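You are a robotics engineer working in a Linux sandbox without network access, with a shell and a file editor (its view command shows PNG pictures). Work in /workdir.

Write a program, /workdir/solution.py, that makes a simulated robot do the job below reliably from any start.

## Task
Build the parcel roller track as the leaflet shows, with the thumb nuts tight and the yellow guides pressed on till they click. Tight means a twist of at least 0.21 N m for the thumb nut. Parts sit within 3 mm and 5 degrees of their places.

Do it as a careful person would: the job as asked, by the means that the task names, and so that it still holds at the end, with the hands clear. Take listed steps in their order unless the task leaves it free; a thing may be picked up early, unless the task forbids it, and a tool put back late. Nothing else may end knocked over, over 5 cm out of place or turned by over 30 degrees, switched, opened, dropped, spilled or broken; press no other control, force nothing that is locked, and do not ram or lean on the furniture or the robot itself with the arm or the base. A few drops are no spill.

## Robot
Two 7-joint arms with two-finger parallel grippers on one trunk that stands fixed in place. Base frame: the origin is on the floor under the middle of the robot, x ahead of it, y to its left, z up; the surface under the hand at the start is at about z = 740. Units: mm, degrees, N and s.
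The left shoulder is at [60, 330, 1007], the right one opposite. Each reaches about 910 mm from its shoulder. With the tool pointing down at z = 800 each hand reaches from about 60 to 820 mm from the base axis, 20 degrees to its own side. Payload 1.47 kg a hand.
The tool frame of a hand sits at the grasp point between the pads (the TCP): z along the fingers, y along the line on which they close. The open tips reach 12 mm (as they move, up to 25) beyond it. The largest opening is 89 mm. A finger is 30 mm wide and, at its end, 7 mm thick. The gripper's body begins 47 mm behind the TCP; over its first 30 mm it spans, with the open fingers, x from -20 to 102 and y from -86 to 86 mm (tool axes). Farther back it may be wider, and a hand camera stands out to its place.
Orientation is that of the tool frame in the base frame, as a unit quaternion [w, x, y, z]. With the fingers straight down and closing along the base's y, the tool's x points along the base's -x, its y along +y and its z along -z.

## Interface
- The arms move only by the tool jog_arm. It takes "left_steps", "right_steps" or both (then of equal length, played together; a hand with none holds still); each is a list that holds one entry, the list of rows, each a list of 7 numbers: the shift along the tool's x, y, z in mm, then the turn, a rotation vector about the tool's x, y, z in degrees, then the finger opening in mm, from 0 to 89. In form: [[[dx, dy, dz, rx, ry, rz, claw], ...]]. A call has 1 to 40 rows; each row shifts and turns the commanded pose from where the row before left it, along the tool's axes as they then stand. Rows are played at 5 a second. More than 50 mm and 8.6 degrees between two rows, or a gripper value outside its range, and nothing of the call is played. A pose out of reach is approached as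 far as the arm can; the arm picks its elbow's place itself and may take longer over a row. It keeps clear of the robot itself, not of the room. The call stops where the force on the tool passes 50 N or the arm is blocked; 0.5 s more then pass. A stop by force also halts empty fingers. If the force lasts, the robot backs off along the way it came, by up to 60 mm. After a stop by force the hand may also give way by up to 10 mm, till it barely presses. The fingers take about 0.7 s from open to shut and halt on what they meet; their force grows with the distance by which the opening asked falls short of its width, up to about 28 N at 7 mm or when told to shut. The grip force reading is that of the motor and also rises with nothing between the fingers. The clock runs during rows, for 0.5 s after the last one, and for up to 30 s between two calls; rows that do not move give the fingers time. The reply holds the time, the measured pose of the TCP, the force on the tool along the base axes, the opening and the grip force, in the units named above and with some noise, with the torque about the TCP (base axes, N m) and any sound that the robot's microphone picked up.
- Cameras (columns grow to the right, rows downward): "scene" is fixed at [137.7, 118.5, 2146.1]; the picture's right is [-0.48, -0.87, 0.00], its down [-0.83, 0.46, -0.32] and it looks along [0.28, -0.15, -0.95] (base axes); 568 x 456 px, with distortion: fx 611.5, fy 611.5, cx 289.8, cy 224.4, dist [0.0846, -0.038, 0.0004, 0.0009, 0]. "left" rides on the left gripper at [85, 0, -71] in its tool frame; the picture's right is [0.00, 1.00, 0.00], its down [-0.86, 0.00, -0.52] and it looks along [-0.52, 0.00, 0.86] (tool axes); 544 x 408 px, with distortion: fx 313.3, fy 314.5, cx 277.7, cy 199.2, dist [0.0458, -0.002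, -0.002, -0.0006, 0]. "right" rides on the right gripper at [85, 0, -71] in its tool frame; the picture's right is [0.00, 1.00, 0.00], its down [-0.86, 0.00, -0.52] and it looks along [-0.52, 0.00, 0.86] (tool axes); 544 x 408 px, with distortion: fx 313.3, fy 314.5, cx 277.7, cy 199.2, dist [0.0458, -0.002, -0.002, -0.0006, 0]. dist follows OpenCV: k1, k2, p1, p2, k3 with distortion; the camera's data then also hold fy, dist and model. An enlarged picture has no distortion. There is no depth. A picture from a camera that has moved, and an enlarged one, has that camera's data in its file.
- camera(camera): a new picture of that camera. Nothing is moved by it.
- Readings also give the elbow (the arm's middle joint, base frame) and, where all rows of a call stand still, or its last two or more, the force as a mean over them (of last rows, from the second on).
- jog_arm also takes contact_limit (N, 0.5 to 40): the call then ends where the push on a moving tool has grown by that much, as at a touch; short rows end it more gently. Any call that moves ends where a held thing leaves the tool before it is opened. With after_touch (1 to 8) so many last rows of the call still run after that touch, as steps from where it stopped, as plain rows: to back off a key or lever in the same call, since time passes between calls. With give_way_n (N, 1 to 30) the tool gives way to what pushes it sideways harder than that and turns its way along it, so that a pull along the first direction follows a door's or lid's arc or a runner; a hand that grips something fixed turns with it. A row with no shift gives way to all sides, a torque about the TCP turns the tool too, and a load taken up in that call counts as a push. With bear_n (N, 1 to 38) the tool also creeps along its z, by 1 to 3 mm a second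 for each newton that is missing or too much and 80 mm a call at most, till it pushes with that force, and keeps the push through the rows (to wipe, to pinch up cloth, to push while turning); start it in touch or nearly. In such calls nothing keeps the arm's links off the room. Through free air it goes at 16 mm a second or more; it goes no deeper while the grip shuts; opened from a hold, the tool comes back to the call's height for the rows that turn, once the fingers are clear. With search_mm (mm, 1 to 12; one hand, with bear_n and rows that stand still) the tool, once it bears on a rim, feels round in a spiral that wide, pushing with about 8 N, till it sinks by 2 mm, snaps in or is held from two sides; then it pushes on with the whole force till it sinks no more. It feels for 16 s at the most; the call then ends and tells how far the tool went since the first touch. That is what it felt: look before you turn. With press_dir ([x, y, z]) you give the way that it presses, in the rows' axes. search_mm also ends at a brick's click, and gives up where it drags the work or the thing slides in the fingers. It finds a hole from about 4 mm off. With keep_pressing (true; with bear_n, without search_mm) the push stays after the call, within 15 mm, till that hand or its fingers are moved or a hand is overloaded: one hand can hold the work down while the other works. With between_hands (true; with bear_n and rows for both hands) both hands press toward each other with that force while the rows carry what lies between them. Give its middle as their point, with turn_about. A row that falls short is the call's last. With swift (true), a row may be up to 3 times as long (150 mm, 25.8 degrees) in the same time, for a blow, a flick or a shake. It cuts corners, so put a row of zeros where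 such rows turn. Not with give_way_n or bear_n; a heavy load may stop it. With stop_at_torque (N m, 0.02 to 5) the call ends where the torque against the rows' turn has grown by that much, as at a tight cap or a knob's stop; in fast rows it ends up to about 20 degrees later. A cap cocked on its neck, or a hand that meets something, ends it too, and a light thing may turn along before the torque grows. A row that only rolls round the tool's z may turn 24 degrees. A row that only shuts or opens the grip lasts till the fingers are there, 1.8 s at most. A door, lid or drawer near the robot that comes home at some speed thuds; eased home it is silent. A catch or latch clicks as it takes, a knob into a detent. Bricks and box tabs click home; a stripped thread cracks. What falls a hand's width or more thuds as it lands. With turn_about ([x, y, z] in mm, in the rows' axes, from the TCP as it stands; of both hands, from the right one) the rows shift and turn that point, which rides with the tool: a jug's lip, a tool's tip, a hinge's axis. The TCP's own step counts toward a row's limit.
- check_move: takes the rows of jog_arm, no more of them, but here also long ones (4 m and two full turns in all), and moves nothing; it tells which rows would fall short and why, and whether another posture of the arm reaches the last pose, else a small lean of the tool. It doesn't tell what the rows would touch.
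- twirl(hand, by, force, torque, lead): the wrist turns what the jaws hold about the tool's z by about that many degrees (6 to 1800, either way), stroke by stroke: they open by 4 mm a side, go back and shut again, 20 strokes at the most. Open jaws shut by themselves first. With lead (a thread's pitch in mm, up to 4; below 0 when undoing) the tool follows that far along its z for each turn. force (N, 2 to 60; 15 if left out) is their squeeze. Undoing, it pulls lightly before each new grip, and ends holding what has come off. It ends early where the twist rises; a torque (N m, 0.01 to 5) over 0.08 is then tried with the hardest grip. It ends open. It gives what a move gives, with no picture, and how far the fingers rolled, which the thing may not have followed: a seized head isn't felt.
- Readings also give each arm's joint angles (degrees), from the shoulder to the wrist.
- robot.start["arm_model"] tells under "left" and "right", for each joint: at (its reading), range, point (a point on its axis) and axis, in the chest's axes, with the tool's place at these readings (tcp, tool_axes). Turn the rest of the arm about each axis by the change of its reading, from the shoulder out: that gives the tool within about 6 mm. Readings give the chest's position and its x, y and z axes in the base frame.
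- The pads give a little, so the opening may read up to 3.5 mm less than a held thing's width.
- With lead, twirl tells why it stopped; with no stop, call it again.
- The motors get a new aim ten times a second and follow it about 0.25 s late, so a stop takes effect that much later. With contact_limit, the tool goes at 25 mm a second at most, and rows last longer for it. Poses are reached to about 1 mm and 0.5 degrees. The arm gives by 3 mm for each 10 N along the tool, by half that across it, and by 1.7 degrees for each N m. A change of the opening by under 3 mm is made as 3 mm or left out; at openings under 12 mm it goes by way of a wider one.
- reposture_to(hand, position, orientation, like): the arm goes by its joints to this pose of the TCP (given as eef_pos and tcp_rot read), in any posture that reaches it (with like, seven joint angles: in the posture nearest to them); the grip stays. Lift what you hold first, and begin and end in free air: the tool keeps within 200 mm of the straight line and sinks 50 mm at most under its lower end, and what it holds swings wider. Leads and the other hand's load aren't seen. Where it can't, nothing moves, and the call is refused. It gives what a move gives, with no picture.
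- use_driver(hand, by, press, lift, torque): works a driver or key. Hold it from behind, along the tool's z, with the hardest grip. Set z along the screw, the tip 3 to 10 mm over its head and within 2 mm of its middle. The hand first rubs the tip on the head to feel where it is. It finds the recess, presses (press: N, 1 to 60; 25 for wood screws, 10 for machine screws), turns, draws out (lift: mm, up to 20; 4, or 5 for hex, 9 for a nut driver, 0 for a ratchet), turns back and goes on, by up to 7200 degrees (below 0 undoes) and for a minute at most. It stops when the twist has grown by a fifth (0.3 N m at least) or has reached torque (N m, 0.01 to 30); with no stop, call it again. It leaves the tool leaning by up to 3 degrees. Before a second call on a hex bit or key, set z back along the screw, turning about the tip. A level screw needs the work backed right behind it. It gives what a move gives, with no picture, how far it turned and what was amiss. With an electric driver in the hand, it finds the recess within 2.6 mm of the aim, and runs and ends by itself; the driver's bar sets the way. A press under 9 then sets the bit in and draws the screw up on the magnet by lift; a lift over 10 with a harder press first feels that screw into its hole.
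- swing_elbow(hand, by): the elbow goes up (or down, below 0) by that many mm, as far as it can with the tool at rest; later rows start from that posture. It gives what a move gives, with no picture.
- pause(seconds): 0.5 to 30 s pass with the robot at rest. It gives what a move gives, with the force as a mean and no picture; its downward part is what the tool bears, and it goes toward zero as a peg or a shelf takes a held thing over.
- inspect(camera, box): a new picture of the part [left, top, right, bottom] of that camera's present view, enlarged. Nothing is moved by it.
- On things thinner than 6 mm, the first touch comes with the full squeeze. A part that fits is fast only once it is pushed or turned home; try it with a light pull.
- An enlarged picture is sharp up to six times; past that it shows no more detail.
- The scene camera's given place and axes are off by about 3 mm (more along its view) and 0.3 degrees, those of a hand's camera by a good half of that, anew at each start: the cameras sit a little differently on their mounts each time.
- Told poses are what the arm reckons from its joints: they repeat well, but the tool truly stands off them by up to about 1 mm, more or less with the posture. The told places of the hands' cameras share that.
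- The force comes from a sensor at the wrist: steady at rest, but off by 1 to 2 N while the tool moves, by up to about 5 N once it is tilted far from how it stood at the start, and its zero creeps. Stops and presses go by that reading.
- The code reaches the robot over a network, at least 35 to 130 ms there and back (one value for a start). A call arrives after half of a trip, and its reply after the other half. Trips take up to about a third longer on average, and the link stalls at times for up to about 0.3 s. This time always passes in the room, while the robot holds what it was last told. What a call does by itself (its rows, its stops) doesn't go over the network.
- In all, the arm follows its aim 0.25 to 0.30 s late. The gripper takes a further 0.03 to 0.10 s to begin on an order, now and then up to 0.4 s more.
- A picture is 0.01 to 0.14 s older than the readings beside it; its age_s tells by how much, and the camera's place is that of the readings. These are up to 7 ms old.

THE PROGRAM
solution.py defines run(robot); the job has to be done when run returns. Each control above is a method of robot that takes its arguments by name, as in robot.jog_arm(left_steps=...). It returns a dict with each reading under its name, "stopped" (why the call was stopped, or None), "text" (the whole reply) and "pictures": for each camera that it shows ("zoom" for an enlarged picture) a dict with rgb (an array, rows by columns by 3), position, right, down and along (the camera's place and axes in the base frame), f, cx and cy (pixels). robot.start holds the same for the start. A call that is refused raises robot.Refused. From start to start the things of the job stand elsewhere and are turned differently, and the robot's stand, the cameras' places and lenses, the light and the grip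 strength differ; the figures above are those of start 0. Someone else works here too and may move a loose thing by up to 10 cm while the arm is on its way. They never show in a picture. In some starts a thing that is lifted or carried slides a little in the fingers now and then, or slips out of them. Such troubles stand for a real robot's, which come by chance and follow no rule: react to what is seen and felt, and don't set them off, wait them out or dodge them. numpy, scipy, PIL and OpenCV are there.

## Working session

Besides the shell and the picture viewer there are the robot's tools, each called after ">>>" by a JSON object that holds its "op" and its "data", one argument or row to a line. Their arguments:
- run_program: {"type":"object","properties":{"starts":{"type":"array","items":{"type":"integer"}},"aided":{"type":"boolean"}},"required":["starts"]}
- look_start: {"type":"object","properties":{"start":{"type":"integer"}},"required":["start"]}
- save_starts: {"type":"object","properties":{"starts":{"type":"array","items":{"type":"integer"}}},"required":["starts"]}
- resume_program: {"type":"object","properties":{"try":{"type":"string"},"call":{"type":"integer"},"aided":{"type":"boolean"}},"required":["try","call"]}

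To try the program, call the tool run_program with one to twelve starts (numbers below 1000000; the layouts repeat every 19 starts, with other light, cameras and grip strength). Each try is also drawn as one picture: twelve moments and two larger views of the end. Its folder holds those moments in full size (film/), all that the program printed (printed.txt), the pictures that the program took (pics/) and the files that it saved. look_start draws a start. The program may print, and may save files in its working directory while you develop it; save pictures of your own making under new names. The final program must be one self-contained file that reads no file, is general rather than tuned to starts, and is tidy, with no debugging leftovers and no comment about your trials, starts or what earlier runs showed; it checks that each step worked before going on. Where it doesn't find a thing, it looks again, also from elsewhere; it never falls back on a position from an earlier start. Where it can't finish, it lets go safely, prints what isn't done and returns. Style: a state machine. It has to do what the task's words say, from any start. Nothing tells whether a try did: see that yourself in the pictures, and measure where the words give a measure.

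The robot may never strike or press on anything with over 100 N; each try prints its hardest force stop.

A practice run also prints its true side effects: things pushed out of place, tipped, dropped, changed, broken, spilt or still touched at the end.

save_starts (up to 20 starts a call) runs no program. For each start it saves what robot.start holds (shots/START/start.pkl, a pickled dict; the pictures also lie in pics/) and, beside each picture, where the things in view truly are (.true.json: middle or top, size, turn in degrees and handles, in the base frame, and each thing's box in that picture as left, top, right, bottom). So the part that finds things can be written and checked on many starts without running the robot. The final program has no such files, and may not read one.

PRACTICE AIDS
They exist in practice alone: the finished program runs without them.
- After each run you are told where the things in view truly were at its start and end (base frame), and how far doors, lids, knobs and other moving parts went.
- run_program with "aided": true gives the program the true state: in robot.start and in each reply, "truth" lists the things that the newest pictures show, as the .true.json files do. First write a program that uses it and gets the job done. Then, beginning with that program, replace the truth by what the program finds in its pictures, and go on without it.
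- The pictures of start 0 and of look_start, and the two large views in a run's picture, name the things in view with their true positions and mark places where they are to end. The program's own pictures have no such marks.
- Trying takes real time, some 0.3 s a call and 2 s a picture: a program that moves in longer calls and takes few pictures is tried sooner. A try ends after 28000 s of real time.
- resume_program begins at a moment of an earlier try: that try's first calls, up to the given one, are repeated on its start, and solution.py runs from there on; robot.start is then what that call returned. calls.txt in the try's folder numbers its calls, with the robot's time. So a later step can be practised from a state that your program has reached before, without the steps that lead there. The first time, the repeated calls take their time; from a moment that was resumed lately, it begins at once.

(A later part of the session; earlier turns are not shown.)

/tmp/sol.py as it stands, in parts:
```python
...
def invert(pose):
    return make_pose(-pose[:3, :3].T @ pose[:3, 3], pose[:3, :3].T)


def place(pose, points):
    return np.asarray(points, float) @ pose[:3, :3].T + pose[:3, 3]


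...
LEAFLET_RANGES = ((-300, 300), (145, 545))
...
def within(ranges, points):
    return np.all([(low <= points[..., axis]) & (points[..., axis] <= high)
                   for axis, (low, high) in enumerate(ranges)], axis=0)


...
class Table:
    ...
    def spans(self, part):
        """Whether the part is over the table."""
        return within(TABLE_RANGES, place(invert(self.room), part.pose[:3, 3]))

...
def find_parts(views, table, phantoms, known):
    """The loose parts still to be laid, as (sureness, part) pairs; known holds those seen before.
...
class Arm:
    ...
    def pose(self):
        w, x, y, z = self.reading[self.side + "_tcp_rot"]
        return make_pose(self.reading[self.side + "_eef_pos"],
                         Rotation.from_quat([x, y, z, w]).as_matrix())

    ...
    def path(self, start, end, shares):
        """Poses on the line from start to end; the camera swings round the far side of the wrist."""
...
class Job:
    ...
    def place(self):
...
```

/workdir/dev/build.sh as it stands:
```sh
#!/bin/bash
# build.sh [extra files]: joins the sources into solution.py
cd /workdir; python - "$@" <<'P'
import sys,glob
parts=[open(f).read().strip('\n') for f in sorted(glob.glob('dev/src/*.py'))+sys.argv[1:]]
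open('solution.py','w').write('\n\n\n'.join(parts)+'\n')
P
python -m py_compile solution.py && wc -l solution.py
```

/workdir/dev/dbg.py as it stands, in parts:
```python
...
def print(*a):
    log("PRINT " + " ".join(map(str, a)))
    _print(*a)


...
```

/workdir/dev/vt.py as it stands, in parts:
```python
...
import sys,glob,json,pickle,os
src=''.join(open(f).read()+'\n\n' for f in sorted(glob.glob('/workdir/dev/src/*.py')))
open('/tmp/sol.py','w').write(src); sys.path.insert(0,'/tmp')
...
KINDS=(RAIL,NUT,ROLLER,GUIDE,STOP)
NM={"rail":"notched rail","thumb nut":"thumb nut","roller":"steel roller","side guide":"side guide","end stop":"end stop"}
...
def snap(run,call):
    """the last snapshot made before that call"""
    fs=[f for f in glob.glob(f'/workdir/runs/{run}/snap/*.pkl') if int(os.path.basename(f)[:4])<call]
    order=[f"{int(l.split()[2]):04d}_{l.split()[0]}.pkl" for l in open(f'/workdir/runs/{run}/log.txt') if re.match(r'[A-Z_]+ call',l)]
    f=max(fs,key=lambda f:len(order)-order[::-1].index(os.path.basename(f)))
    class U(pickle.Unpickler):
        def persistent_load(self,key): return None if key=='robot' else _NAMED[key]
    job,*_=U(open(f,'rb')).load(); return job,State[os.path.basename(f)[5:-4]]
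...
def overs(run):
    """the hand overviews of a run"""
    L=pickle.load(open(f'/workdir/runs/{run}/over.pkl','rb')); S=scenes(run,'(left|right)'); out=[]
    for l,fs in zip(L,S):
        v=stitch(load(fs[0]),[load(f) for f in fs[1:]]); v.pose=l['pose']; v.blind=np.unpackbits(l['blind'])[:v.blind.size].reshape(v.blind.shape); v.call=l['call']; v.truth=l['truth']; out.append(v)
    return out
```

View /workdir/view/a.png

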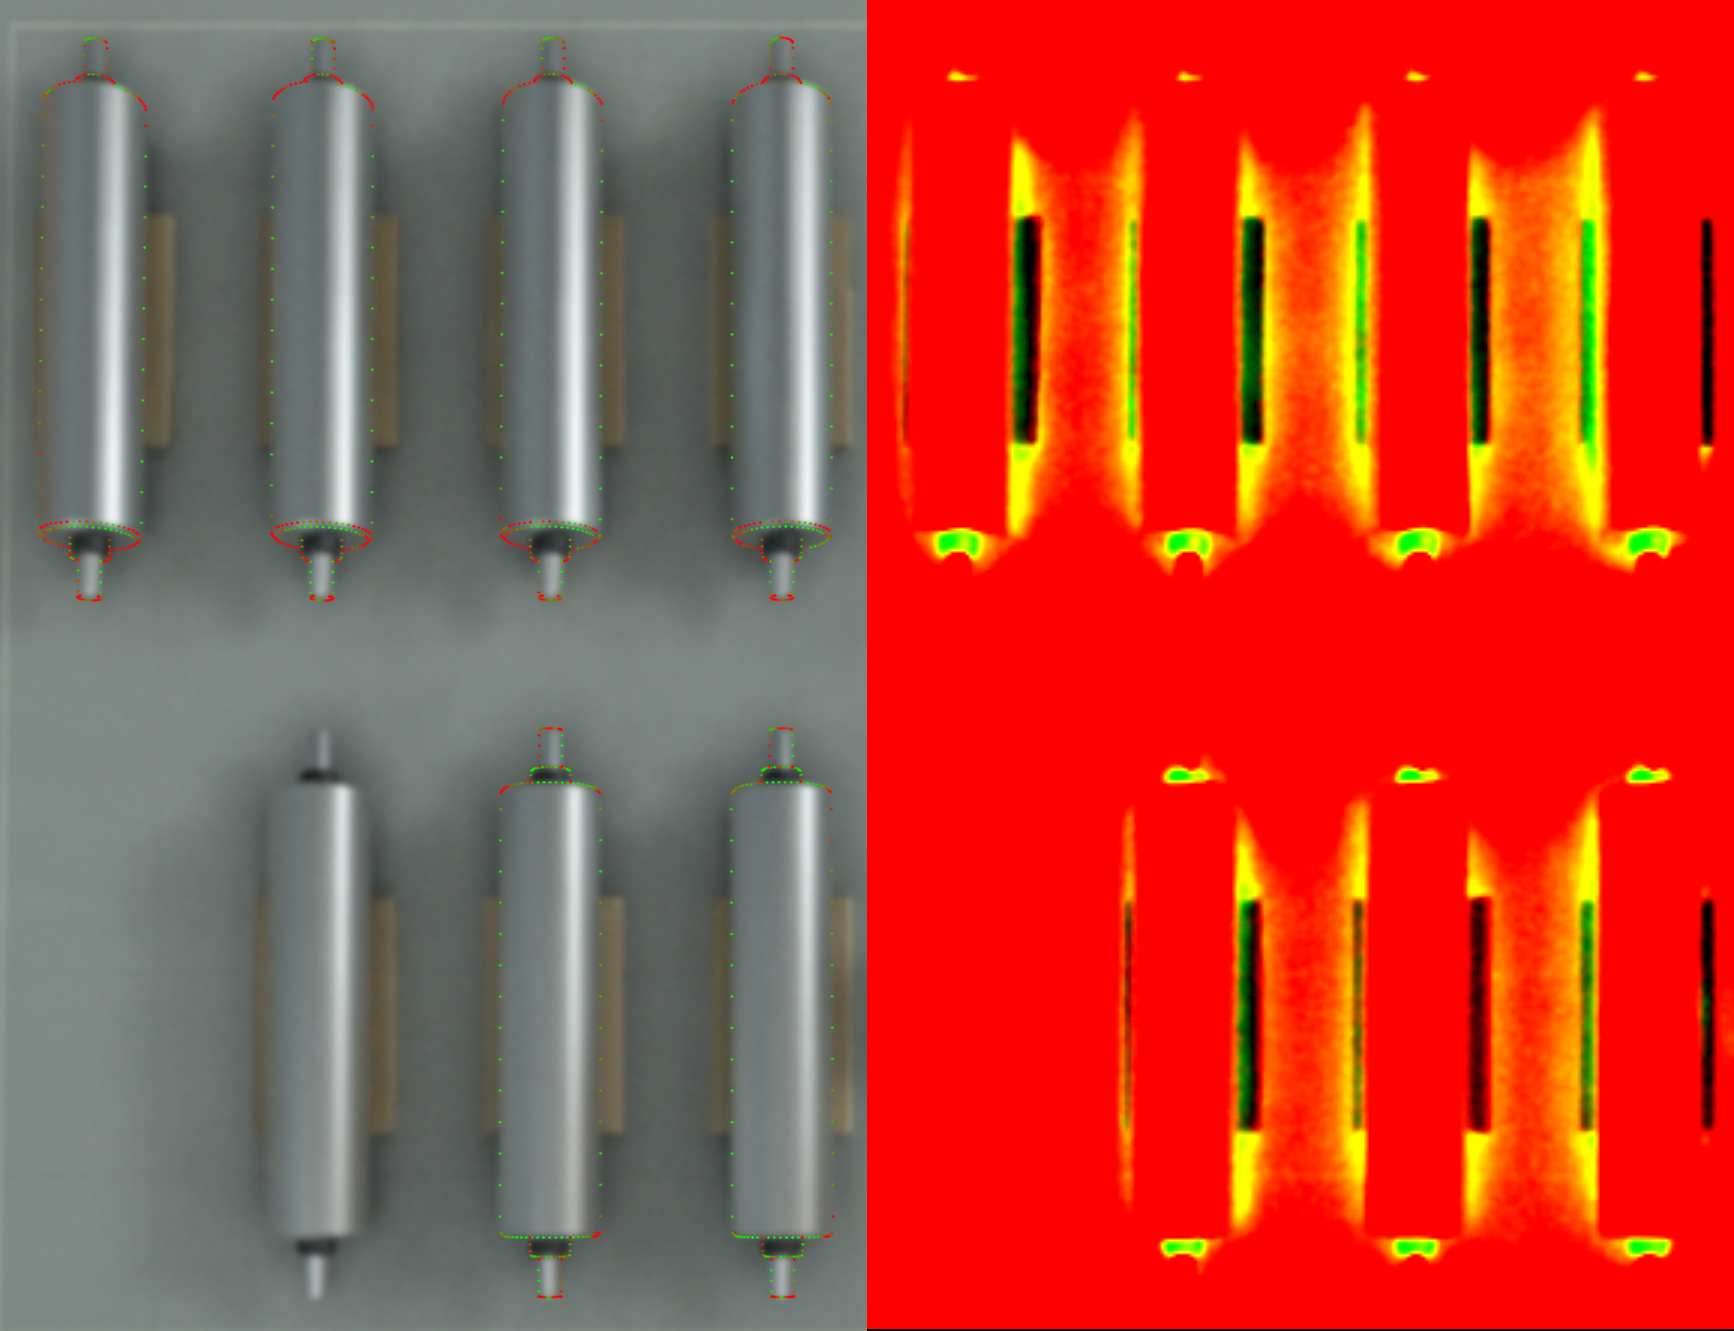

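```bash
cd /workdir; dev/build.sh dev/dbg.py
```

```text
2233 solution.py
```

>>> {"op": "run_program", "data": {
  "starts": [1,4,8,11,14,16,24,27,29,31,32,36],
  "aided": true
}}

```text
start 1: the program ran to its end; ended at 98 s after 85 calls; force stops 0; side effects: none; picture: runs/026_start1/film.png
truly, at the start (base frame, mm): notched rail middle [685.0, -205.0, 766.0], turned 0.0 degrees; notched rail middle [685.0, -265.0, 766.0], turned 0.0 degrees; steel roller middle [773.0, 270.0, 761.0], turned -90.0 degrees; steel roller middle [597.0, 270.0, 761.0], turned -90.0 degrees; steel roller middle [773.0, 328.0, 761.0], turned -90.0 degrees; steel roller middle [597.0, 328.0, 761.0], turned -90.0 degrees; steel roller middle [773.0, 386.0, 761.0], turned -90.0 degrees; steel roller middle [597.0, 386.0, 761.0], turned -90.0 degrees; steel roller middle [773.0, 444.0, 761.0], turned -90.0 degrees; end stop middle [570.0, -110.0, 780.0], turned -90.0 degrees; side guide middle [685.0, -325.0, 759.0], turned 0.0 degrees; side guide middle [782.0, -353.0, 759.0], turned 180.0 degrees; thumb nut middle [586.0, 34.0, 767.0], turned 4.0 degrees; thumb nut middle [496.0, -87.0, 758.0], turned -170.0 degrees; thumb nut middle [528.0, 48.0, 767.0], turned 173.0 degrees; thumb nut middle [510.0, -17.0, 767.0], turned -161.0 degrees
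truly, at the end (base frame, mm): notched rail middle [685.0, -205.0, 766.0], turned 0.0 degrees; notched rail middle [685.0, -265.0, 766.0], turned 0.0 degrees; steel roller middle [773.0, 270.0, 761.0], turned -90.0 degrees; steel roller middle [597.0, 270.0, 761.0], turned -90.0 degrees; steel roller middle [773.0, 328.0, 761.0], turned -90.0 degrees; steel roller middle [597.0, 328.0, 761.0], turned -90.0 degrees; steel roller middle [773.0, 386.0, 761.0], turned -90.0 degrees; steel roller middle [597.0, 386.0, 761.0], turned -90.0 degrees; steel roller middle [773.0, 444.0, 761.0], turned -90.0 degrees; end stop middle [570.0, -110.0, 780.0], turned -90.0 degrees; side guide middle [685.0, -325.0, 759.0], turned 0.0 degrees; side guide middle [782.0, -353.0, 759.0], turned 180.0 degrees; thumb nut middle [586.0, 34.0, 767.0], turned 4.0 degrees; thumb nut middle [496.0, -87.0, 758.0], turned -170.0 degrees; thumb nut middle [528.0, 48.0, 767.0], turned 173.0 degrees; thumb nut middle [510.0, -17.0, 767.0], turned -161.0 degrees
t=98 calls=85 pics=57 cpu=30 troubles=0 done=................ []

start 4: the program ran to its end; ended at 61 s after 61 calls; force stops 0; side effects: none; picture: runs/026_start4/film.png
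truly, at the start (base frame, mm): notched rail middle [585.0, -305.0, 766.0], turned 0.0 degrees; notched rail middle [659.0, -372.0, 766.0], turned 2.0 degrees; steel roller middle [673.0, 170.0, 761.0], turned -90.0 degrees; steel roller middle [497.0, 170.0, 761.0], turned -90.0 degrees; steel roller middle [673.0, 228.0, 761.0], turned -90.0 degrees; steel roller middle [497.0, 228.0, 761.0], turned -90.0 degrees; steel roller middle [673.0, 286.0, 761.0], turned -90.0 degrees; steel roller middle [497.0, 286.0, 761.0], turned -90.0 degrees; steel roller middle [673.0, 344.0, 761.0], turned -90.0 degrees; end stop middle [470.0, -210.0, 780.0], turned -90.0 degrees; side guide middle [585.0, -425.0, 759.0], turned 0.0 degrees; side guide middle [566.0, -543.0, 747.0], turned 3.0 degrees; thumb nut middle [513.0, 119.0, 767.0], turned 65.0 degrees; thumb nut middle [407.0, 1.0, 767.0], turned 70.0 degrees; thumb nut middle [426.0, -71.0, 767.0], turned -87.0 degrees; thumb nut middle [503.0, -63.0, 767.0], turned -88.0 degrees
truly, at the end (base frame, mm): notched rail middle [585.0, -305.0, 766.0], turned 0.0 degrees; notched rail middle [659.0, -372.0, 766.0], turned 2.0 degrees; steel roller middle [673.0, 170.0, 761.0], turned -90.0 degrees; steel roller middle [497.0, 170.0, 761.0], turned -90.0 degrees; steel roller middle [673.0, 228.0, 761.0], turned -90.0 degrees; steel roller middle [497.0, 228.0, 761.0], turned -90.0 degrees; steel roller middle [673.0, 286.0, 761.0], turned -90.0 degrees; steel roller middle [497.0, 286.0, 761.0], turned -90.0 degrees; steel roller middle [673.0, 344.0, 761.0], turned -90.0 degrees; end stop middle [470.0, -210.0, 780.0], turned -90.0 degrees; side guide middle [585.0, -425.0, 759.0], turned 0.0 degrees; side guide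 middle [566.0, -543.0, 747.0], turned 3.0 degrees; thumb nut middle [513.0, 119.0, 767.0], turned 65.0 degrees; thumb nut middle [407.0, 1.0, 767.0], turned 70.0 degrees; thumb nut middle [426.0, -71.0, 767.0], turned -87.0 degrees; thumb nut middle [503.0, -63.0, 767.0], turned -88.0 degrees
t=61 calls=61 pics=37 cpu=24 troubles=0 done=................ []

start 8: the program ran to its end; ended at 95 s after 85 calls; force stops 0; side effects: none; picture: runs/026_start8/film.png
truly, at the start (base frame, mm): notched rail middle [626.0, -388.0, 766.0], turned -178.0 degrees; notched rail middle [635.0, -465.0, 766.0], turned 0.0 degrees; steel roller middle [723.0, 70.0, 761.0], turned -90.0 degrees; steel roller middle [547.0, 70.0, 761.0], turned -90.0 degrees; steel roller middle [723.0, 128.0, 761.0], turned -90.0 degrees; steel roller middle [547.0, 128.0, 761.0], turned -90.0 degrees; steel roller middle [723.0, 186.0, 761.0], turned -90.0 degrees; steel roller middle [547.0, 186.0, 761.0], turned -90.0 degrees; steel roller middle [723.0, 244.0, 761.0], turned -90.0 degrees; end stop middle [520.0, -310.0, 780.0], turned -90.0 degrees; side guide middle [624.0, -619.0, 759.0], turned 173.0 degrees; side guide middle [635.0, -577.0, 759.0], turned 0.0 degrees; thumb nut middle [614.0, 277.0, 767.0], turned -141.0 degrees; thumb nut middle [457.0, 2.0, 767.0], turned 145.0 degrees; thumb nut middle [557.0, -21.0, 767.0], turned 117.0 degrees; thumb nut middle [557.0, -251.0, 767.0], turned -39.0 degrees
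truly, at the end (base frame, mm): notched rail middle [626.0, -388.0, 766.0], turned -178.0 degrees; notched rail middle [635.0, -465.0, 766.0], turned 0.0 degrees; steel roller middle [723.0, 70.0, 761.0], turned -90.0 degrees; steel roller middle [547.0, 70.0, 761.0], turned -90.0 degrees; steel roller middle [723.0, 128.0, 761.0], turned -90.0 degrees; steel roller middle [547.0, 128.0, 761.0], turned -90.0 degrees; steel roller middle [723.0, 186.0, 761.0], turned -90.0 degrees; steel roller middle [547.0, 186.0, 761.0], turned -90.0 degrees; steel roller middle [723.0, 244.0, 761.0], turned -90.0 degrees; end stop middle [520.0, -310.0, 780.0], turned -90.0 degrees; side guide middle [624.0, -619.0, 759.0], turned 173.0 degrees; side guide middle [635.0, -577.0, 759.0], turned 0.0 degrees; thumb nut middle [614.0, 277.0, 767.0], turned -141.0 degrees; thumb nut middle [457.0, 2.0, 767.0], turned 145.0 degrees; thumb nut middle [557.0, -21.0, 767.0], turned 117.0 degrees; thumb nut middle [557.0, -251.0, 767.0], turned -39.0 degrees
t=95 calls=85 pics=57 cpu=30 troubles=0 done=................ []

start 11: the program ran to its end; ended at 64 s after 61 calls; force stops 0; side effects: none; picture: runs/026_start11/film.png
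truly, at the start (base frame, mm): notched rail middle [635.0, -305.0, 766.0], turned 0.0 degrees; notched rail middle [635.0, -365.0, 766.0], turned 0.0 degrees; steel roller middle [723.0, 170.0, 761.0], turned -90.0 degrees; steel roller middle [547.0, 170.0, 761.0], turned -90.0 degrees; steel roller middle [723.0, 228.0, 761.0], turned -90.0 degrees; steel roller middle [547.0, 228.0, 761.0], turned -90.0 degrees; steel roller middle [723.0, 286.0, 761.0], turned -90.0 degrees; steel roller middle [547.0, 286.0, 761.0], turned -90.0 degrees; steel roller middle [723.0, 344.0, 761.0], turned -90.0 degrees; end stop middle [520.0, -210.0, 780.0], turned -90.0 degrees; side guide middle [709.0, -456.0, 759.0], turned -170.0 degrees; side guide middle [705.0, -560.0, 750.0], turned 171.0 degrees; thumb nut middle [546.0, 341.0, 767.0], turned 36.0 degrees; thumb nut middle [520.0, 2.0, 767.0], turned 90.0 degrees; thumb nut middle [494.0, 50.0, 767.0], turned -17.0 degrees; thumb nut middle [569.0, -252.0, 767.0], turned -100.0 degrees
truly, at the end (base frame, mm): notched rail middle [635.0, -305.0, 766.0], turned 0.0 degrees; notched rail middle [635.0, -365.0, 766.0], turned 0.0 degrees; steel roller middle [723.0, 170.0, 761.0], turned -90.0 degrees; steel roller middle [547.0, 170.0, 761.0], turned -90.0 degrees; steel roller middle [723.0, 228.0, 761.0], turned -90.0 degrees; steel roller middle [547.0, 228.0, 761.0], turned -90.0 degrees; steel roller middle [723.0, 286.0, 761.0], turned -90.0 degrees; steel roller middle [547.0, 286.0, 761.0], turned -90.0 degrees; steel roller middle [723.0, 344.0, 761.0], turned -90.0 degrees; end stop middle [520.0, -210.0, 780.0], turned -90.0 degrees; side guide middle [709.0, -456.0, 759.0], turned -170.0 degrees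; side guide middle [705.0, -560.0, 750.0], turned 171.0 degrees; thumb nut middle [546.0, 341.0, 767.0], turned 36.0 degrees; thumb nut middle [520.0, 2.0, 767.0], turned 90.0 degrees; thumb nut middle [494.0, 50.0, 767.0], turned -17.0 degrees; thumb nut middle [569.0, -252.0, 767.0], turned -100.0 degrees
t=64 calls=61 pics=37 cpu=26 troubles=0 done=................ []

start 14: the program ran to its end; ended at 86 s after 85 calls; force stops 0; side effects: none; picture: runs/026_start14/film.png
truly, at the start (base frame, mm): notched rail middle [585.0, -305.0, 766.0], turned 0.0 degrees; notched rail middle [585.0, -365.0, 766.0], turned 0.0 degrees; steel roller middle [673.0, 170.0, 761.0], turned -90.0 degrees; steel roller middle [497.0, 170.0, 761.0], turned -90.0 degrees; steel roller middle [673.0, 228.0, 761.0], turned -90.0 degrees; steel roller middle [497.0, 228.0, 761.0], turned -90.0 degrees; steel roller middle [673.0, 286.0, 761.0], turned -90.0 degrees; steel roller middle [497.0, 286.0, 761.0], turned -90.0 degrees; steel roller middle [673.0, 344.0, 761.0], turned -90.0 degrees; end stop middle [470.0, -210.0, 780.0], turned -90.0 degrees; side guide middle [585.0, -425.0, 759.0], turned 0.0 degrees; side guide middle [499.0, -527.0, 759.0], turned 150.0 degrees; thumb nut middle [419.0, -81.0, 767.0], turned 133.0 degrees; thumb nut middle [506.0, -87.0, 767.0], turned -96.0 degrees; thumb nut middle [408.0, -14.0, 767.0], turned -45.0 degrees; thumb nut middle [518.0, -34.0, 767.0], turned 16.0 degrees
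truly, at the end (base frame, mm): notched rail middle [585.0, -305.0, 766.0], turned 0.0 degrees; notched rail middle [585.0, -365.0, 766.0], turned 0.0 degrees; steel roller middle [673.0, 170.0, 761.0], turned -90.0 degrees; steel roller middle [497.0, 170.0, 761.0], turned -90.0 degrees; steel roller middle [673.0, 228.0, 761.0], turned -90.0 degrees; steel roller middle [497.0, 228.0, 761.0], turned -90.0 degrees; steel roller middle [673.0, 286.0, 761.0], turned -90.0 degrees; steel roller middle [497.0, 286.0, 761.0], turned -90.0 degrees; steel roller middle [673.0, 344.0, 761.0], turned -90.0 degrees; end stop middle [470.0, -210.0, 780.0], turned -90.0 degrees; side guide middle [585.0, -425.0, 759.0], turned 0.0 degrees; side guide middle [499.0, -527.0, 759.0], turned 150.0 degrees; thumb nut middle [419.0, -81.0, 767.0], turned 133.0 degrees; thumb nut middle [506.0, -87.0, 767.0], turned -96.0 degrees; thumb nut middle [408.0, -14.0, 767.0], turned -45.0 degrees; thumb nut middle [518.0, -34.0, 767.0], turned 16.0 degrees
t=86 calls=85 pics=57 cpu=29 troubles=0 done=................ []

start 16: the program ran to its end; ended at 64 s after 61 calls; force stops 0; side effects: none; picture: runs/026_start16/film.png
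truly, at the start (base frame, mm): notched rail middle [583.0, -566.0, 766.0], turned 179.0 degrees; notched rail middle [638.0, -416.0, 766.0], turned -176.0 degrees; steel roller middle [673.0, 120.0, 761.0], turned -90.0 degrees; steel roller middle [497.0, 120.0, 761.0], turned -90.0 degrees; steel roller middle [673.0, 178.0, 761.0], turned -90.0 degrees; steel roller middle [497.0, 178.0, 761.0], turned -90.0 degrees; steel roller middle [673.0, 236.0, 761.0], turned -90.0 degrees; steel roller middle [497.0, 236.0, 761.0], turned -90.0 degrees; steel roller middle [673.0, 294.0, 761.0], turned -90.0 degrees; end stop middle [470.0, -260.0, 780.0], turned -90.0 degrees; side guide middle [585.0, -475.0, 759.0], turned 0.0 degrees; side guide middle [585.0, -527.0, 759.0], turned 0.0 degrees; thumb nut middle [411.0, 60.0, 767.0], turned -132.0 degrees; thumb nut middle [480.0, -328.0, 767.0], turned -159.0 degrees; thumb nut middle [407.0, -156.0, 767.0], turned -136.0 degrees; thumb nut middle [414.0, -58.0, 767.0], turned -61.0 degrees
truly, at the end (base frame, mm): notched rail middle [583.0, -566.0, 766.0], turned 179.0 degrees; notched rail middle [638.0, -416.0, 766.0], turned -176.0 degrees; steel roller middle [673.0, 120.0, 761.0], turned -90.0 degrees; steel roller middle [497.0, 120.0, 761.0], turned -90.0 degrees; steel roller middle [673.0, 178.0, 761.0], turned -90.0 degrees; steel roller middle [497.0, 178.0, 761.0], turned -90.0 degrees; steel roller middle [673.0, 236.0, 761.0], turned -90.0 degrees; steel roller middle [497.0, 236.0, 761.0], turned -90.0 degrees; steel roller middle [673.0, 294.0, 761.0], turned -90.0 degrees; end stop middle [470.0, -260.0, 780.0], turned -90.0 degrees; side guide middle [585.0, -475.0, 759.0], turned 0.0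 degrees; side guide middle [585.0, -527.0, 759.0], turned 0.0 degrees; thumb nut middle [411.0, 60.0, 767.0], turned -132.0 degrees; thumb nut middle [480.0, -328.0, 767.0], turned -159.0 degrees; thumb nut middle [407.0, -156.0, 767.0], turned -136.0 degrees; thumb nut middle [414.0, -58.0, 767.0], turned -61.0 degrees
t=64 calls=61 pics=37 cpu=24 troubles=0 done=................ []

start 24: the program ran to its end; ended at 67 s after 61 calls; force stops 0; side effects: none; picture: runs/026_start24/film.png
truly, at the start (base frame, mm): notched rail middle [535.0, -255.0, 766.0], turned 0.0 degrees; notched rail middle [535.0, -315.0, 766.0], turned 0.0 degrees; steel roller middle [623.0, 220.0, 761.0], turned -90.0 degrees; steel roller middle [447.0, 220.0, 761.0], turned -90.0 degrees; steel roller middle [623.0, 278.0, 761.0], turned -90.0 degrees; steel roller middle [447.0, 278.0, 761.0], turned -90.0 degrees; steel roller middle [623.0, 336.0, 761.0], turned -90.0 degrees; steel roller middle [447.0, 336.0, 761.0], turned -90.0 degrees; steel roller middle [623.0, 394.0, 761.0], turned -90.0 degrees; end stop middle [420.0, -160.0, 780.0], turned -90.0 degrees; side guide middle [535.0, -375.0, 759.0], turned 0.0 degrees; side guide middle [622.0, -476.0, 758.0], turned -15.0 degrees; thumb nut middle [416.0, 163.0, 767.0], turned 153.0 degrees; thumb nut middle [404.0, 99.0, 767.0], turned 61.0 degrees; thumb nut middle [360.0, -168.0, 767.0], turned 136.0 degrees; thumb nut middle [397.0, -7.0, 767.0], turned 143.0 degrees
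truly, at the end (base frame, mm): notched rail middle [535.0, -255.0, 766.0], turned 0.0 degrees; notched rail middle [535.0, -315.0, 766.0], turned 0.0 degrees; steel roller middle [623.0, 220.0, 761.0], turned -90.0 degrees; steel roller middle [447.0, 220.0, 761.0], turned -90.0 degrees; steel roller middle [623.0, 278.0, 761.0], turned -90.0 degrees; steel roller middle [447.0, 278.0, 761.0], turned -90.0 degrees; steel roller middle [623.0, 336.0, 761.0], turned -90.0 degrees; steel roller middle [447.0, 336.0, 761.0], turned -90.0 degrees; steel roller middle [623.0, 394.0, 761.0], turned -90.0 degrees; end stop middle [420.0, -160.0, 780.0], turned -90.0 degrees; side guide middle [535.0, -375.0, 759.0], turned 0.0 degrees; side guide middle [622.0, -476.0, 758.0], turned -15.0 degrees; thumb nut middle [416.0, 163.0, 767.0], turned 153.0 degrees; thumb nut middle [404.0, 99.0, 767.0], turned 61.0 degrees; thumb nut middle [360.0, -168.0, 767.0], turned 136.0 degrees; thumb nut middle [397.0, -7.0, 767.0], turned 143.0 degrees
t=67 calls=61 pics=37 cpu=26 troubles=0 done=................ []

start 27: the program ran to its end; ended at 93 s after 85 calls; force stops 0; side effects: none; picture: runs/026_start27/film.png
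truly, at the start (base frame, mm): notched rail middle [626.0, -388.0, 766.0], turned -178.0 degrees; notched rail middle [635.0, -465.0, 766.0], turned 0.0 degrees; steel roller middle [723.0, 70.0, 761.0], turned -90.0 degrees; steel roller middle [547.0, 70.0, 761.0], turned -90.0 degrees; steel roller middle [723.0, 128.0, 761.0], turned -90.0 degrees; steel roller middle [547.0, 128.0, 761.0], turned -90.0 degrees; steel roller middle [723.0, 186.0, 761.0], turned -90.0 degrees; steel roller middle [547.0, 186.0, 761.0], turned -90.0 degrees; steel roller middle [723.0, 244.0, 761.0], turned -90.0 degrees; end stop middle [520.0, -310.0, 780.0], turned -90.0 degrees; side guide middle [624.0, -619.0, 759.0], turned 173.0 degrees; side guide middle [635.0, -577.0, 759.0], turned 0.0 degrees; thumb nut middle [614.0, 277.0, 767.0], turned -141.0 degrees; thumb nut middle [457.0, 2.0, 767.0], turned 145.0 degrees; thumb nut middle [557.0, -21.0, 767.0], turned 117.0 degrees; thumb nut middle [557.0, -251.0, 767.0], turned -39.0 degrees
truly, at the end (base frame, mm): notched rail middle [626.0, -388.0, 766.0], turned -178.0 degrees; notched rail middle [635.0, -465.0, 766.0], turned 0.0 degrees; steel roller middle [723.0, 70.0, 761.0], turned -90.0 degrees; steel roller middle [547.0, 70.0, 761.0], turned -90.0 degrees; steel roller middle [723.0, 128.0, 761.0], turned -90.0 degrees; steel roller middle [547.0, 128.0, 761.0], turned -90.0 degrees; steel roller middle [723.0, 186.0, 761.0], turned -90.0 degrees; steel roller middle [547.0, 186.0, 761.0], turned -90.0 degrees; steel roller middle [723.0, 244.0, 761.0], turned -90.0 degrees; end stop middle [520.0, -310.0, 780.0], turned -90.0 degrees; side guide middle [624.0, -619.0, 759.0], turned 173.0 degrees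; side guide middle [635.0, -577.0, 759.0], turned 0.0 degrees; thumb nut middle [614.0, 277.0, 767.0], turned -141.0 degrees; thumb nut middle [457.0, 2.0, 767.0], turned 145.0 degrees; thumb nut middle [557.0, -21.0, 767.0], turned 117.0 degrees; thumb nut middle [557.0, -251.0, 767.0], turned -39.0 degrees
t=93 calls=85 pics=57 cpu=31 troubles=0 done=................ []

start 29: the program ran to its end; ended at 65 s after 61 calls; force stops 0; side effects: none; picture: runs/026_start29/film.png
truly, at the start (base frame, mm): notched rail middle [635.0, -305.0, 766.0], turned 0.0 degrees; notched rail middle [635.0, -365.0, 766.0], turned 0.0 degrees; steel roller middle [723.0, 170.0, 761.0], turned -90.0 degrees; steel roller middle [547.0, 170.0, 761.0], turned -90.0 degrees; steel roller middle [723.0, 228.0, 761.0], turned -90.0 degrees; steel roller middle [547.0, 228.0, 761.0], turned -90.0 degrees; steel roller middle [723.0, 286.0, 761.0], turned -90.0 degrees; steel roller middle [547.0, 286.0, 761.0], turned -90.0 degrees; steel roller middle [723.0, 344.0, 761.0], turned -90.0 degrees; end stop middle [520.0, -210.0, 780.0], turned -90.0 degrees; side guide middle [635.0, -425.0, 759.0], turned 0.0 degrees; side guide middle [635.0, -477.0, 759.0], turned 0.0 degrees; thumb nut middle [803.0, -9.0, 767.0], turned 69.0 degrees; thumb nut middle [486.0, 45.0, 767.0], turned 1.0 degrees; thumb nut middle [478.0, -71.0, 767.0], turned 66.0 degrees; thumb nut middle [461.0, -173.0, 767.0], turned -22.0 degrees
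truly, at the end (base frame, mm): notched rail middle [635.0, -305.0, 766.0], turned 0.0 degrees; notched rail middle [635.0, -365.0, 766.0], turned 0.0 degrees; steel roller middle [723.0, 170.0, 761.0], turned -90.0 degrees; steel roller middle [547.0, 170.0, 761.0], turned -90.0 degrees; steel roller middle [723.0, 228.0, 761.0], turned -90.0 degrees; steel roller middle [547.0, 228.0, 761.0], turned -90.0 degrees; steel roller middle [723.0, 286.0, 761.0], turned -90.0 degrees; steel roller middle [547.0, 286.0, 761.0], turned -90.0 degrees; steel roller middle [723.0, 344.0, 761.0], turned -90.0 degrees; end stop middle [520.0, -210.0, 780.0], turned -90.0 degrees; side guide middle [635.0, -425.0, 759.0], turned 0.0 degrees; side guide middle [635.0, -477.0, 759.0], turned 0.0 degrees; thumb nut middle [803.0, -9.0, 767.0], turned 69.0 degrees; thumb nut middle [486.0, 45.0, 767.0], turned 1.0 degrees; thumb nut middle [478.0, -71.0, 767.0], turned 66.0 degrees; thumb nut middle [461.0, -173.0, 767.0], turned -22.0 degrees
t=65 calls=61 pics=37 cpu=25 troubles=0 done=................ []

start 31: the program ran to its end; ended at 95 s after 85 calls; force stops 0; side effects: none; picture: runs/026_start31/film.png
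truly, at the start (base frame, mm): notched rail middle [585.0, -255.0, 766.0], turned 0.0 degrees; notched rail middle [585.0, -315.0, 766.0], turned 0.0 degrees; steel roller middle [673.0, 220.0, 761.0], turned -90.0 degrees; steel roller middle [497.0, 220.0, 761.0], turned -90.0 degrees; steel roller middle [673.0, 278.0, 761.0], turned -90.0 degrees; steel roller middle [497.0, 278.0, 761.0], turned -90.0 degrees; steel roller middle [673.0, 336.0, 761.0], turned -90.0 degrees; steel roller middle [497.0, 336.0, 761.0], turned -90.0 degrees; steel roller middle [673.0, 394.0, 761.0], turned -90.0 degrees; end stop middle [470.0, -160.0, 780.0], turned -90.0 degrees; side guide middle [585.0, -375.0, 759.0], turned 0.0 degrees; side guide middle [664.0, -441.0, 759.0], turned -3.0 degrees; thumb nut middle [421.0, 41.0, 767.0], turned -2.0 degrees; thumb nut middle [437.0, -90.0, 767.0], turned 37.0 degrees; thumb nut middle [415.0, -31.0, 767.0], turned 30.0 degrees; thumb nut middle [408.0, -180.0, 767.0], turned 154.0 degrees
truly, at the end (base frame, mm): notched rail middle [585.0, -255.0, 766.0], turned 0.0 degrees; notched rail middle [585.0, -315.0, 766.0], turned 0.0 degrees; steel roller middle [673.0, 220.0, 761.0], turned -90.0 degrees; steel roller middle [497.0, 220.0, 761.0], turned -90.0 degrees; steel roller middle [673.0, 278.0, 761.0], turned -90.0 degrees; steel roller middle [497.0, 278.0, 761.0], turned -90.0 degrees; steel roller middle [673.0, 336.0, 761.0], turned -90.0 degrees; steel roller middle [497.0, 336.0, 761.0], turned -90.0 degrees; steel roller middle [673.0, 394.0, 761.0], turned -90.0 degrees; end stop middle [470.0, -160.0, 780.0], turned -90.0 degrees; side guide middle [585.0, -375.0, 759.0], turned 0.0 degrees; side guide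 middle [664.0, -441.0, 759.0], turned -3.0 degrees; thumb nut middle [421.0, 41.0, 767.0], turned -2.0 degrees; thumb nut middle [437.0, -90.0, 767.0], turned 37.0 degrees; thumb nut middle [415.0, -31.0, 767.0], turned 30.0 degrees; thumb nut middle [408.0, -180.0, 767.0], turned 154.0 degrees
t=95 calls=85 pics=57 cpu=33 troubles=0 done=................ []

start 32: the program ran to its end; ended at 95 s after 85 calls; force stops 0; side effects: none; picture: runs/026_start32/film.png
truly, at the start (base frame, mm): notched rail middle [635.0, -255.0, 766.0], turned 0.0 degrees; notched rail middle [635.0, -315.0, 766.0], turned 0.0 degrees; steel roller middle [723.0, 220.0, 761.0], turned -90.0 degrees; steel roller middle [547.0, 220.0, 761.0], turned -90.0 degrees; steel roller middle [723.0, 278.0, 761.0], turned -90.0 degrees; steel roller middle [547.0, 278.0, 761.0], turned -90.0 degrees; steel roller middle [723.0, 336.0, 761.0], turned -90.0 degrees; steel roller middle [547.0, 336.0, 761.0], turned -90.0 degrees; steel roller middle [723.0, 394.0, 761.0], turned -90.0 degrees; end stop middle [520.0, -160.0, 780.0], turned -90.0 degrees; side guide middle [635.0, -375.0, 759.0], turned 0.0 degrees; side guide middle [617.0, -458.0, 759.0], turned 165.0 degrees; thumb nut middle [465.0, 7.0, 767.0], turned 117.0 degrees; thumb nut middle [542.0, 62.0, 767.0], turned 62.0 degrees; thumb nut middle [471.0, -48.0, 767.0], turned 49.0 degrees; thumb nut middle [473.0, 139.0, 767.0], turned 99.0 degrees
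truly, at the end (base frame, mm): notched rail middle [635.0, -255.0, 766.0], turned 0.0 degrees; notched rail middle [635.0, -315.0, 766.0], turned 0.0 degrees; steel roller middle [723.0, 220.0, 761.0], turned -90.0 degrees; steel roller middle [547.0, 220.0, 761.0], turned -90.0 degrees; steel roller middle [723.0, 278.0, 761.0], turned -90.0 degrees; steel roller middle [547.0, 278.0, 761.0], turned -90.0 degrees; steel roller middle [723.0, 336.0, 761.0], turned -90.0 degrees; steel roller middle [547.0, 336.0, 761.0], turned -90.0 degrees; steel roller middle [723.0, 394.0, 761.0], turned -90.0 degrees; end stop middle [520.0, -160.0, 780.0], turned -90.0 degrees; side guide middle [635.0, -375.0, 759.0], turned 0.0 degrees; side guide middle [617.0, -458.0, 759.0], turned 165.0 degrees; thumb nut middle [465.0, 7.0, 767.0], turned 117.0 degrees; thumb nut middle [542.0, 62.0, 767.0], turned 62.0 degrees; thumb nut middle [471.0, -48.0, 767.0], turned 49.0 degrees; thumb nut middle [473.0, 139.0, 767.0], turned 99.0 degrees
t=95 calls=85 pics=57 cpu=31 troubles=0 done=................ []

start 36: the program ran to its end; ended at 60 s after 61 calls; force stops 0; side effects: none; picture: runs/026_start36/film.png
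truly, at the start (base frame, mm): notched rail middle [635.0, -355.0, 766.0], turned 0.0 degrees; notched rail middle [635.0, -415.0, 766.0], turned 0.0 degrees; steel roller middle [723.0, 120.0, 761.0], turned -90.0 degrees; steel roller middle [547.0, 120.0, 761.0], turned -90.0 degrees; steel roller middle [723.0, 178.0, 761.0], turned -90.0 degrees; steel roller middle [547.0, 178.0, 761.0], turned -90.0 degrees; steel roller middle [723.0, 236.0, 761.0], turned -90.0 degrees; steel roller middle [547.0, 236.0, 761.0], turned -90.0 degrees; steel roller middle [723.0, 294.0, 761.0], turned -90.0 degrees; end stop middle [520.0, -260.0, 780.0], turned -90.0 degrees; side guide middle [635.0, -475.0, 759.0], turned 0.0 degrees; side guide middle [617.0, -557.0, 759.0], turned 3.0 degrees; thumb nut middle [544.0, -178.0, 767.0], turned 177.0 degrees; thumb nut middle [535.0, -91.0, 767.0], turned 39.0 degrees; thumb nut middle [470.0, -199.0, 767.0], turned 71.0 degrees; thumb nut middle [461.0, -86.0, 767.0], turned 16.0 degrees
truly, at the end (base frame, mm): notched rail middle [635.0, -355.0, 766.0], turned 0.0 degrees; notched rail middle [635.0, -415.0, 766.0], turned 0.0 degrees; steel roller middle [723.0, 120.0, 761.0], turned -90.0 degrees; steel roller middle [547.0, 120.0, 761.0], turned -90.0 degrees; steel roller middle [723.0, 178.0, 761.0], turned -90.0 degrees; steel roller middle [547.0, 178.0, 761.0], turned -90.0 degrees; steel roller middle [723.0, 236.0, 761.0], turned -90.0 degrees; steel roller middle [547.0, 236.0, 761.0], turned -90.0 degrees; steel roller middle [723.0, 294.0, 761.0], turned -90.0 degrees; end stop middle [520.0, -260.0, 780.0], turned -90.0 degrees; side guide middle [635.0, -475.0, 759.0], turned 0.0 degrees; side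 guide middle [617.0, -557.0, 759.0], turned 3.0 degrees; thumb nut middle [544.0, -178.0, 767.0], turned 177.0 degrees; thumb nut middle [535.0, -91.0, 767.0], turned 39.0 degrees; thumb nut middle [470.0, -199.0, 767.0], turned 71.0 degrees; thumb nut middle [461.0, -86.0, 767.0], turned 16.0 degrees
t=60 calls=61 pics=37 cpu=25 troubles=0 done=................ []
```

```bash
cd /workdir; cat > /tmp/s1.py <<'P'
import sys; sys.path.insert(0,'/workdir/dev')
from vt import *
import sol
R=[]; fb=sol.fit_best
def f(*a):
    r=fb(*a); R.append(r); return r
sol.fit_best=f
for run in sys.argv[1:]:
    job,_=snap(run,36); V=overs(run)[1:3]; T=job.table
    truth=[t for v in V for t in v.truth]
    ws=sol.WELL_SEEN; R.clear()
    os_=sol.surest
    sol.surest=lambda rated,least: [] if least==ws else os_(rated,least)
    found=sol.find_parts(V,T,[],[]); sol.surest=os_
    line=run[4:].ljust(8)
    for k in KINDS:
        d=lambda p:min(math.dist(t['centre'],p.pose[:3,3]) for t in truth if t['name']==NM[k.name])
        F=[(s,p) for s,p in found if p.kind is k]
        ph=[f.match for p,f in R if p.kind is k and d(p)>45 and f.amount>10 and T.spans(p) and not within(LEAFLET_RANGES, place(invert(T.room), p.pose[:3, 3]))]
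        line+=f' | {k.name[-5:]} n{len(F)} min {min(s for s,_ in F):.2f} err {max(d(p) for _,p in F):.1f} ph {max(ph,default=0):.2f}'
    print(line,flush=True)
P
cd runs; L=($(ls -d 026_* 025_*)); cd ..; (python /tmp/s1.py ${L[@]:0:7} > /tmp/o1 & python /tmp/s1.py ${L[@]:7} > /tmp/o2; wait); cat /tmp/o1 /tmp/o2
```

```text
start26  | rail n2 min 0.58 err 2.0 ph 0.19 | b nut n4 min 0.75 err 1.6 ph 0.19 | oller n7 min 0.29 err 1.8 ph 0.18 | guide n2 min 0.66 err 2.3 ph 0.27 |  stop n1 min 0.75 err 1.9 ph 0.00
start33  | rail n2 min 0.62 err 2.2 ph 0.21 | b nut n4 min 0.74 err 1.2 ph 0.00 | oller n7 min 0.45 err 2.4 ph 0.20 | guide n2 min 0.51 err 2.7 ph 0.20 |  stop n1 min 0.74 err 0.7 ph 0.00
start1   | rail n2 min 0.62 err 2.7 ph 0.21 | b nut n4 min 0.78 err 2.0 ph 0.13 | oller n7 min 0.34 err 3.1 ph 0.15 | guide n2 min 0.58 err 2.9 ph 0.28 |  stop n1 min 0.74 err 2.5 ph 0.00
start11  | rail n2 min 0.59 err 3.3 ph 0.22 | b nut n4 min 0.74 err 1.8 ph 0.17 | oller n7 min 0.47 err 2.6 ph 0.11 | guide n2 min 0.41 err 3.6 ph 0.19 |  stop n1 min 0.72 err 2.8 ph 0.00
start14  | rail n2 min 0.65 err 1.6 ph 0.21 | b nut n4 min 0.76 err 1.4 ph 0.18 | oller n7 min 0.35 err 1.9 ph 0.15 | guide n2 min 0.48 err 1.5 ph 0.22 |  stop n1 min 0.76 err 0.9 ph 0.00
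start16  | rail n2 min 0.62 err 1.9 ph 0.21 | b nut n4 min 0.78 err 1.1 ph 0.10 | oller n7 min 0.44 err 1.4 ph 0.14 | guide n2 min 0.62 err 1.4 ph 0.29 |  stop n1 min 0.74 err 0.8 ph 0.00
start24  | rail n2 min 0.67 err 1.5 ph 0.21 | b nut n4 min 0.79 err 1.3 ph 0.00 | oller n7 min 0.48 err 1.3 ph 0.17 | guide n2 min 0.46 err 2.7 ph 0.31 |  stop n1 min 0.77 err 1.3 ph 0.00
start27  | rail n2 min 0.65 err 1.3 ph 0.19 | b nut n4 min 0.77 err 1.6 ph 0.10 | oller n7 min 0.24 err 2.5 ph 0.13 | guide n2 min 0.70 err 1.7 ph 0.30 |  stop n1 min 0.74 err 1.5 ph 0.00
start29  | rail n2 min 0.66 err 1.9 ph 0.22 | b nut n4 min 0.78 err 2.9 ph 0.13 | oller n7 min 0.42 err 2.9 ph 0.19 | guide n2 min 0.73 err 2.2 ph 0.32 |  stop n1 min 0.78 err 1.7 ph 0.00
start31  | rail n2 min 0.64 err 1.2 ph 0.18 | b nut n4 min 0.74 err 1.6 ph 0.17 | oller n7 min 0.33 err 2.4 ph 0.14 | guide n2 min 0.67 err 1.3 ph 0.21 |  stop n1 min 0.73 err 0.9 ph 0.00
start32  | rail n2 min 0.61 err 2.1 ph 0.18 | b nut n4 min 0.78 err 1.5 ph 0.00 | oller n7 min 0.36 err 3.5 ph 0.14 | guide n2 min 0.64 err 2.2 ph 0.28 |  stop n1 min 0.70 err 2.0 ph 0.00
start36  | rail n2 min 0.65 err 1.0 ph 0.21 | b nut n4 min 0.79 err 1.5 ph 0.00 | oller n7 min 0.41 err 2.4 ph 0.19 | guide n2 min 0.67 err 1.3 ph 0.31 |  stop n1 min 0.73 err 1.2 ph 0.00
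start4   | rail n2 min 0.66 err 0.5 ph 0.20 | b nut n4 min 0.77 err 0.8 ph 0.00 | oller n7 min 0.42 err 1.0 ph 0.15 | guide n2 min 0.60 err 0.9 ph 0.30 |  stop n1 min 0.75 err 0.4 ph 0.00
start8   | rail n2 min 0.66 err 1.3 ph 0.17 | b nut n4 min 0.78 err 1.3 ph 0.18 | oller n7 min 0.35 err 1.2 ph 0.13 | guide n2 min 0.46 err 1.2 ph 0.22 |  stop n1 min 0.76 err 1.2 ph 0.00
```

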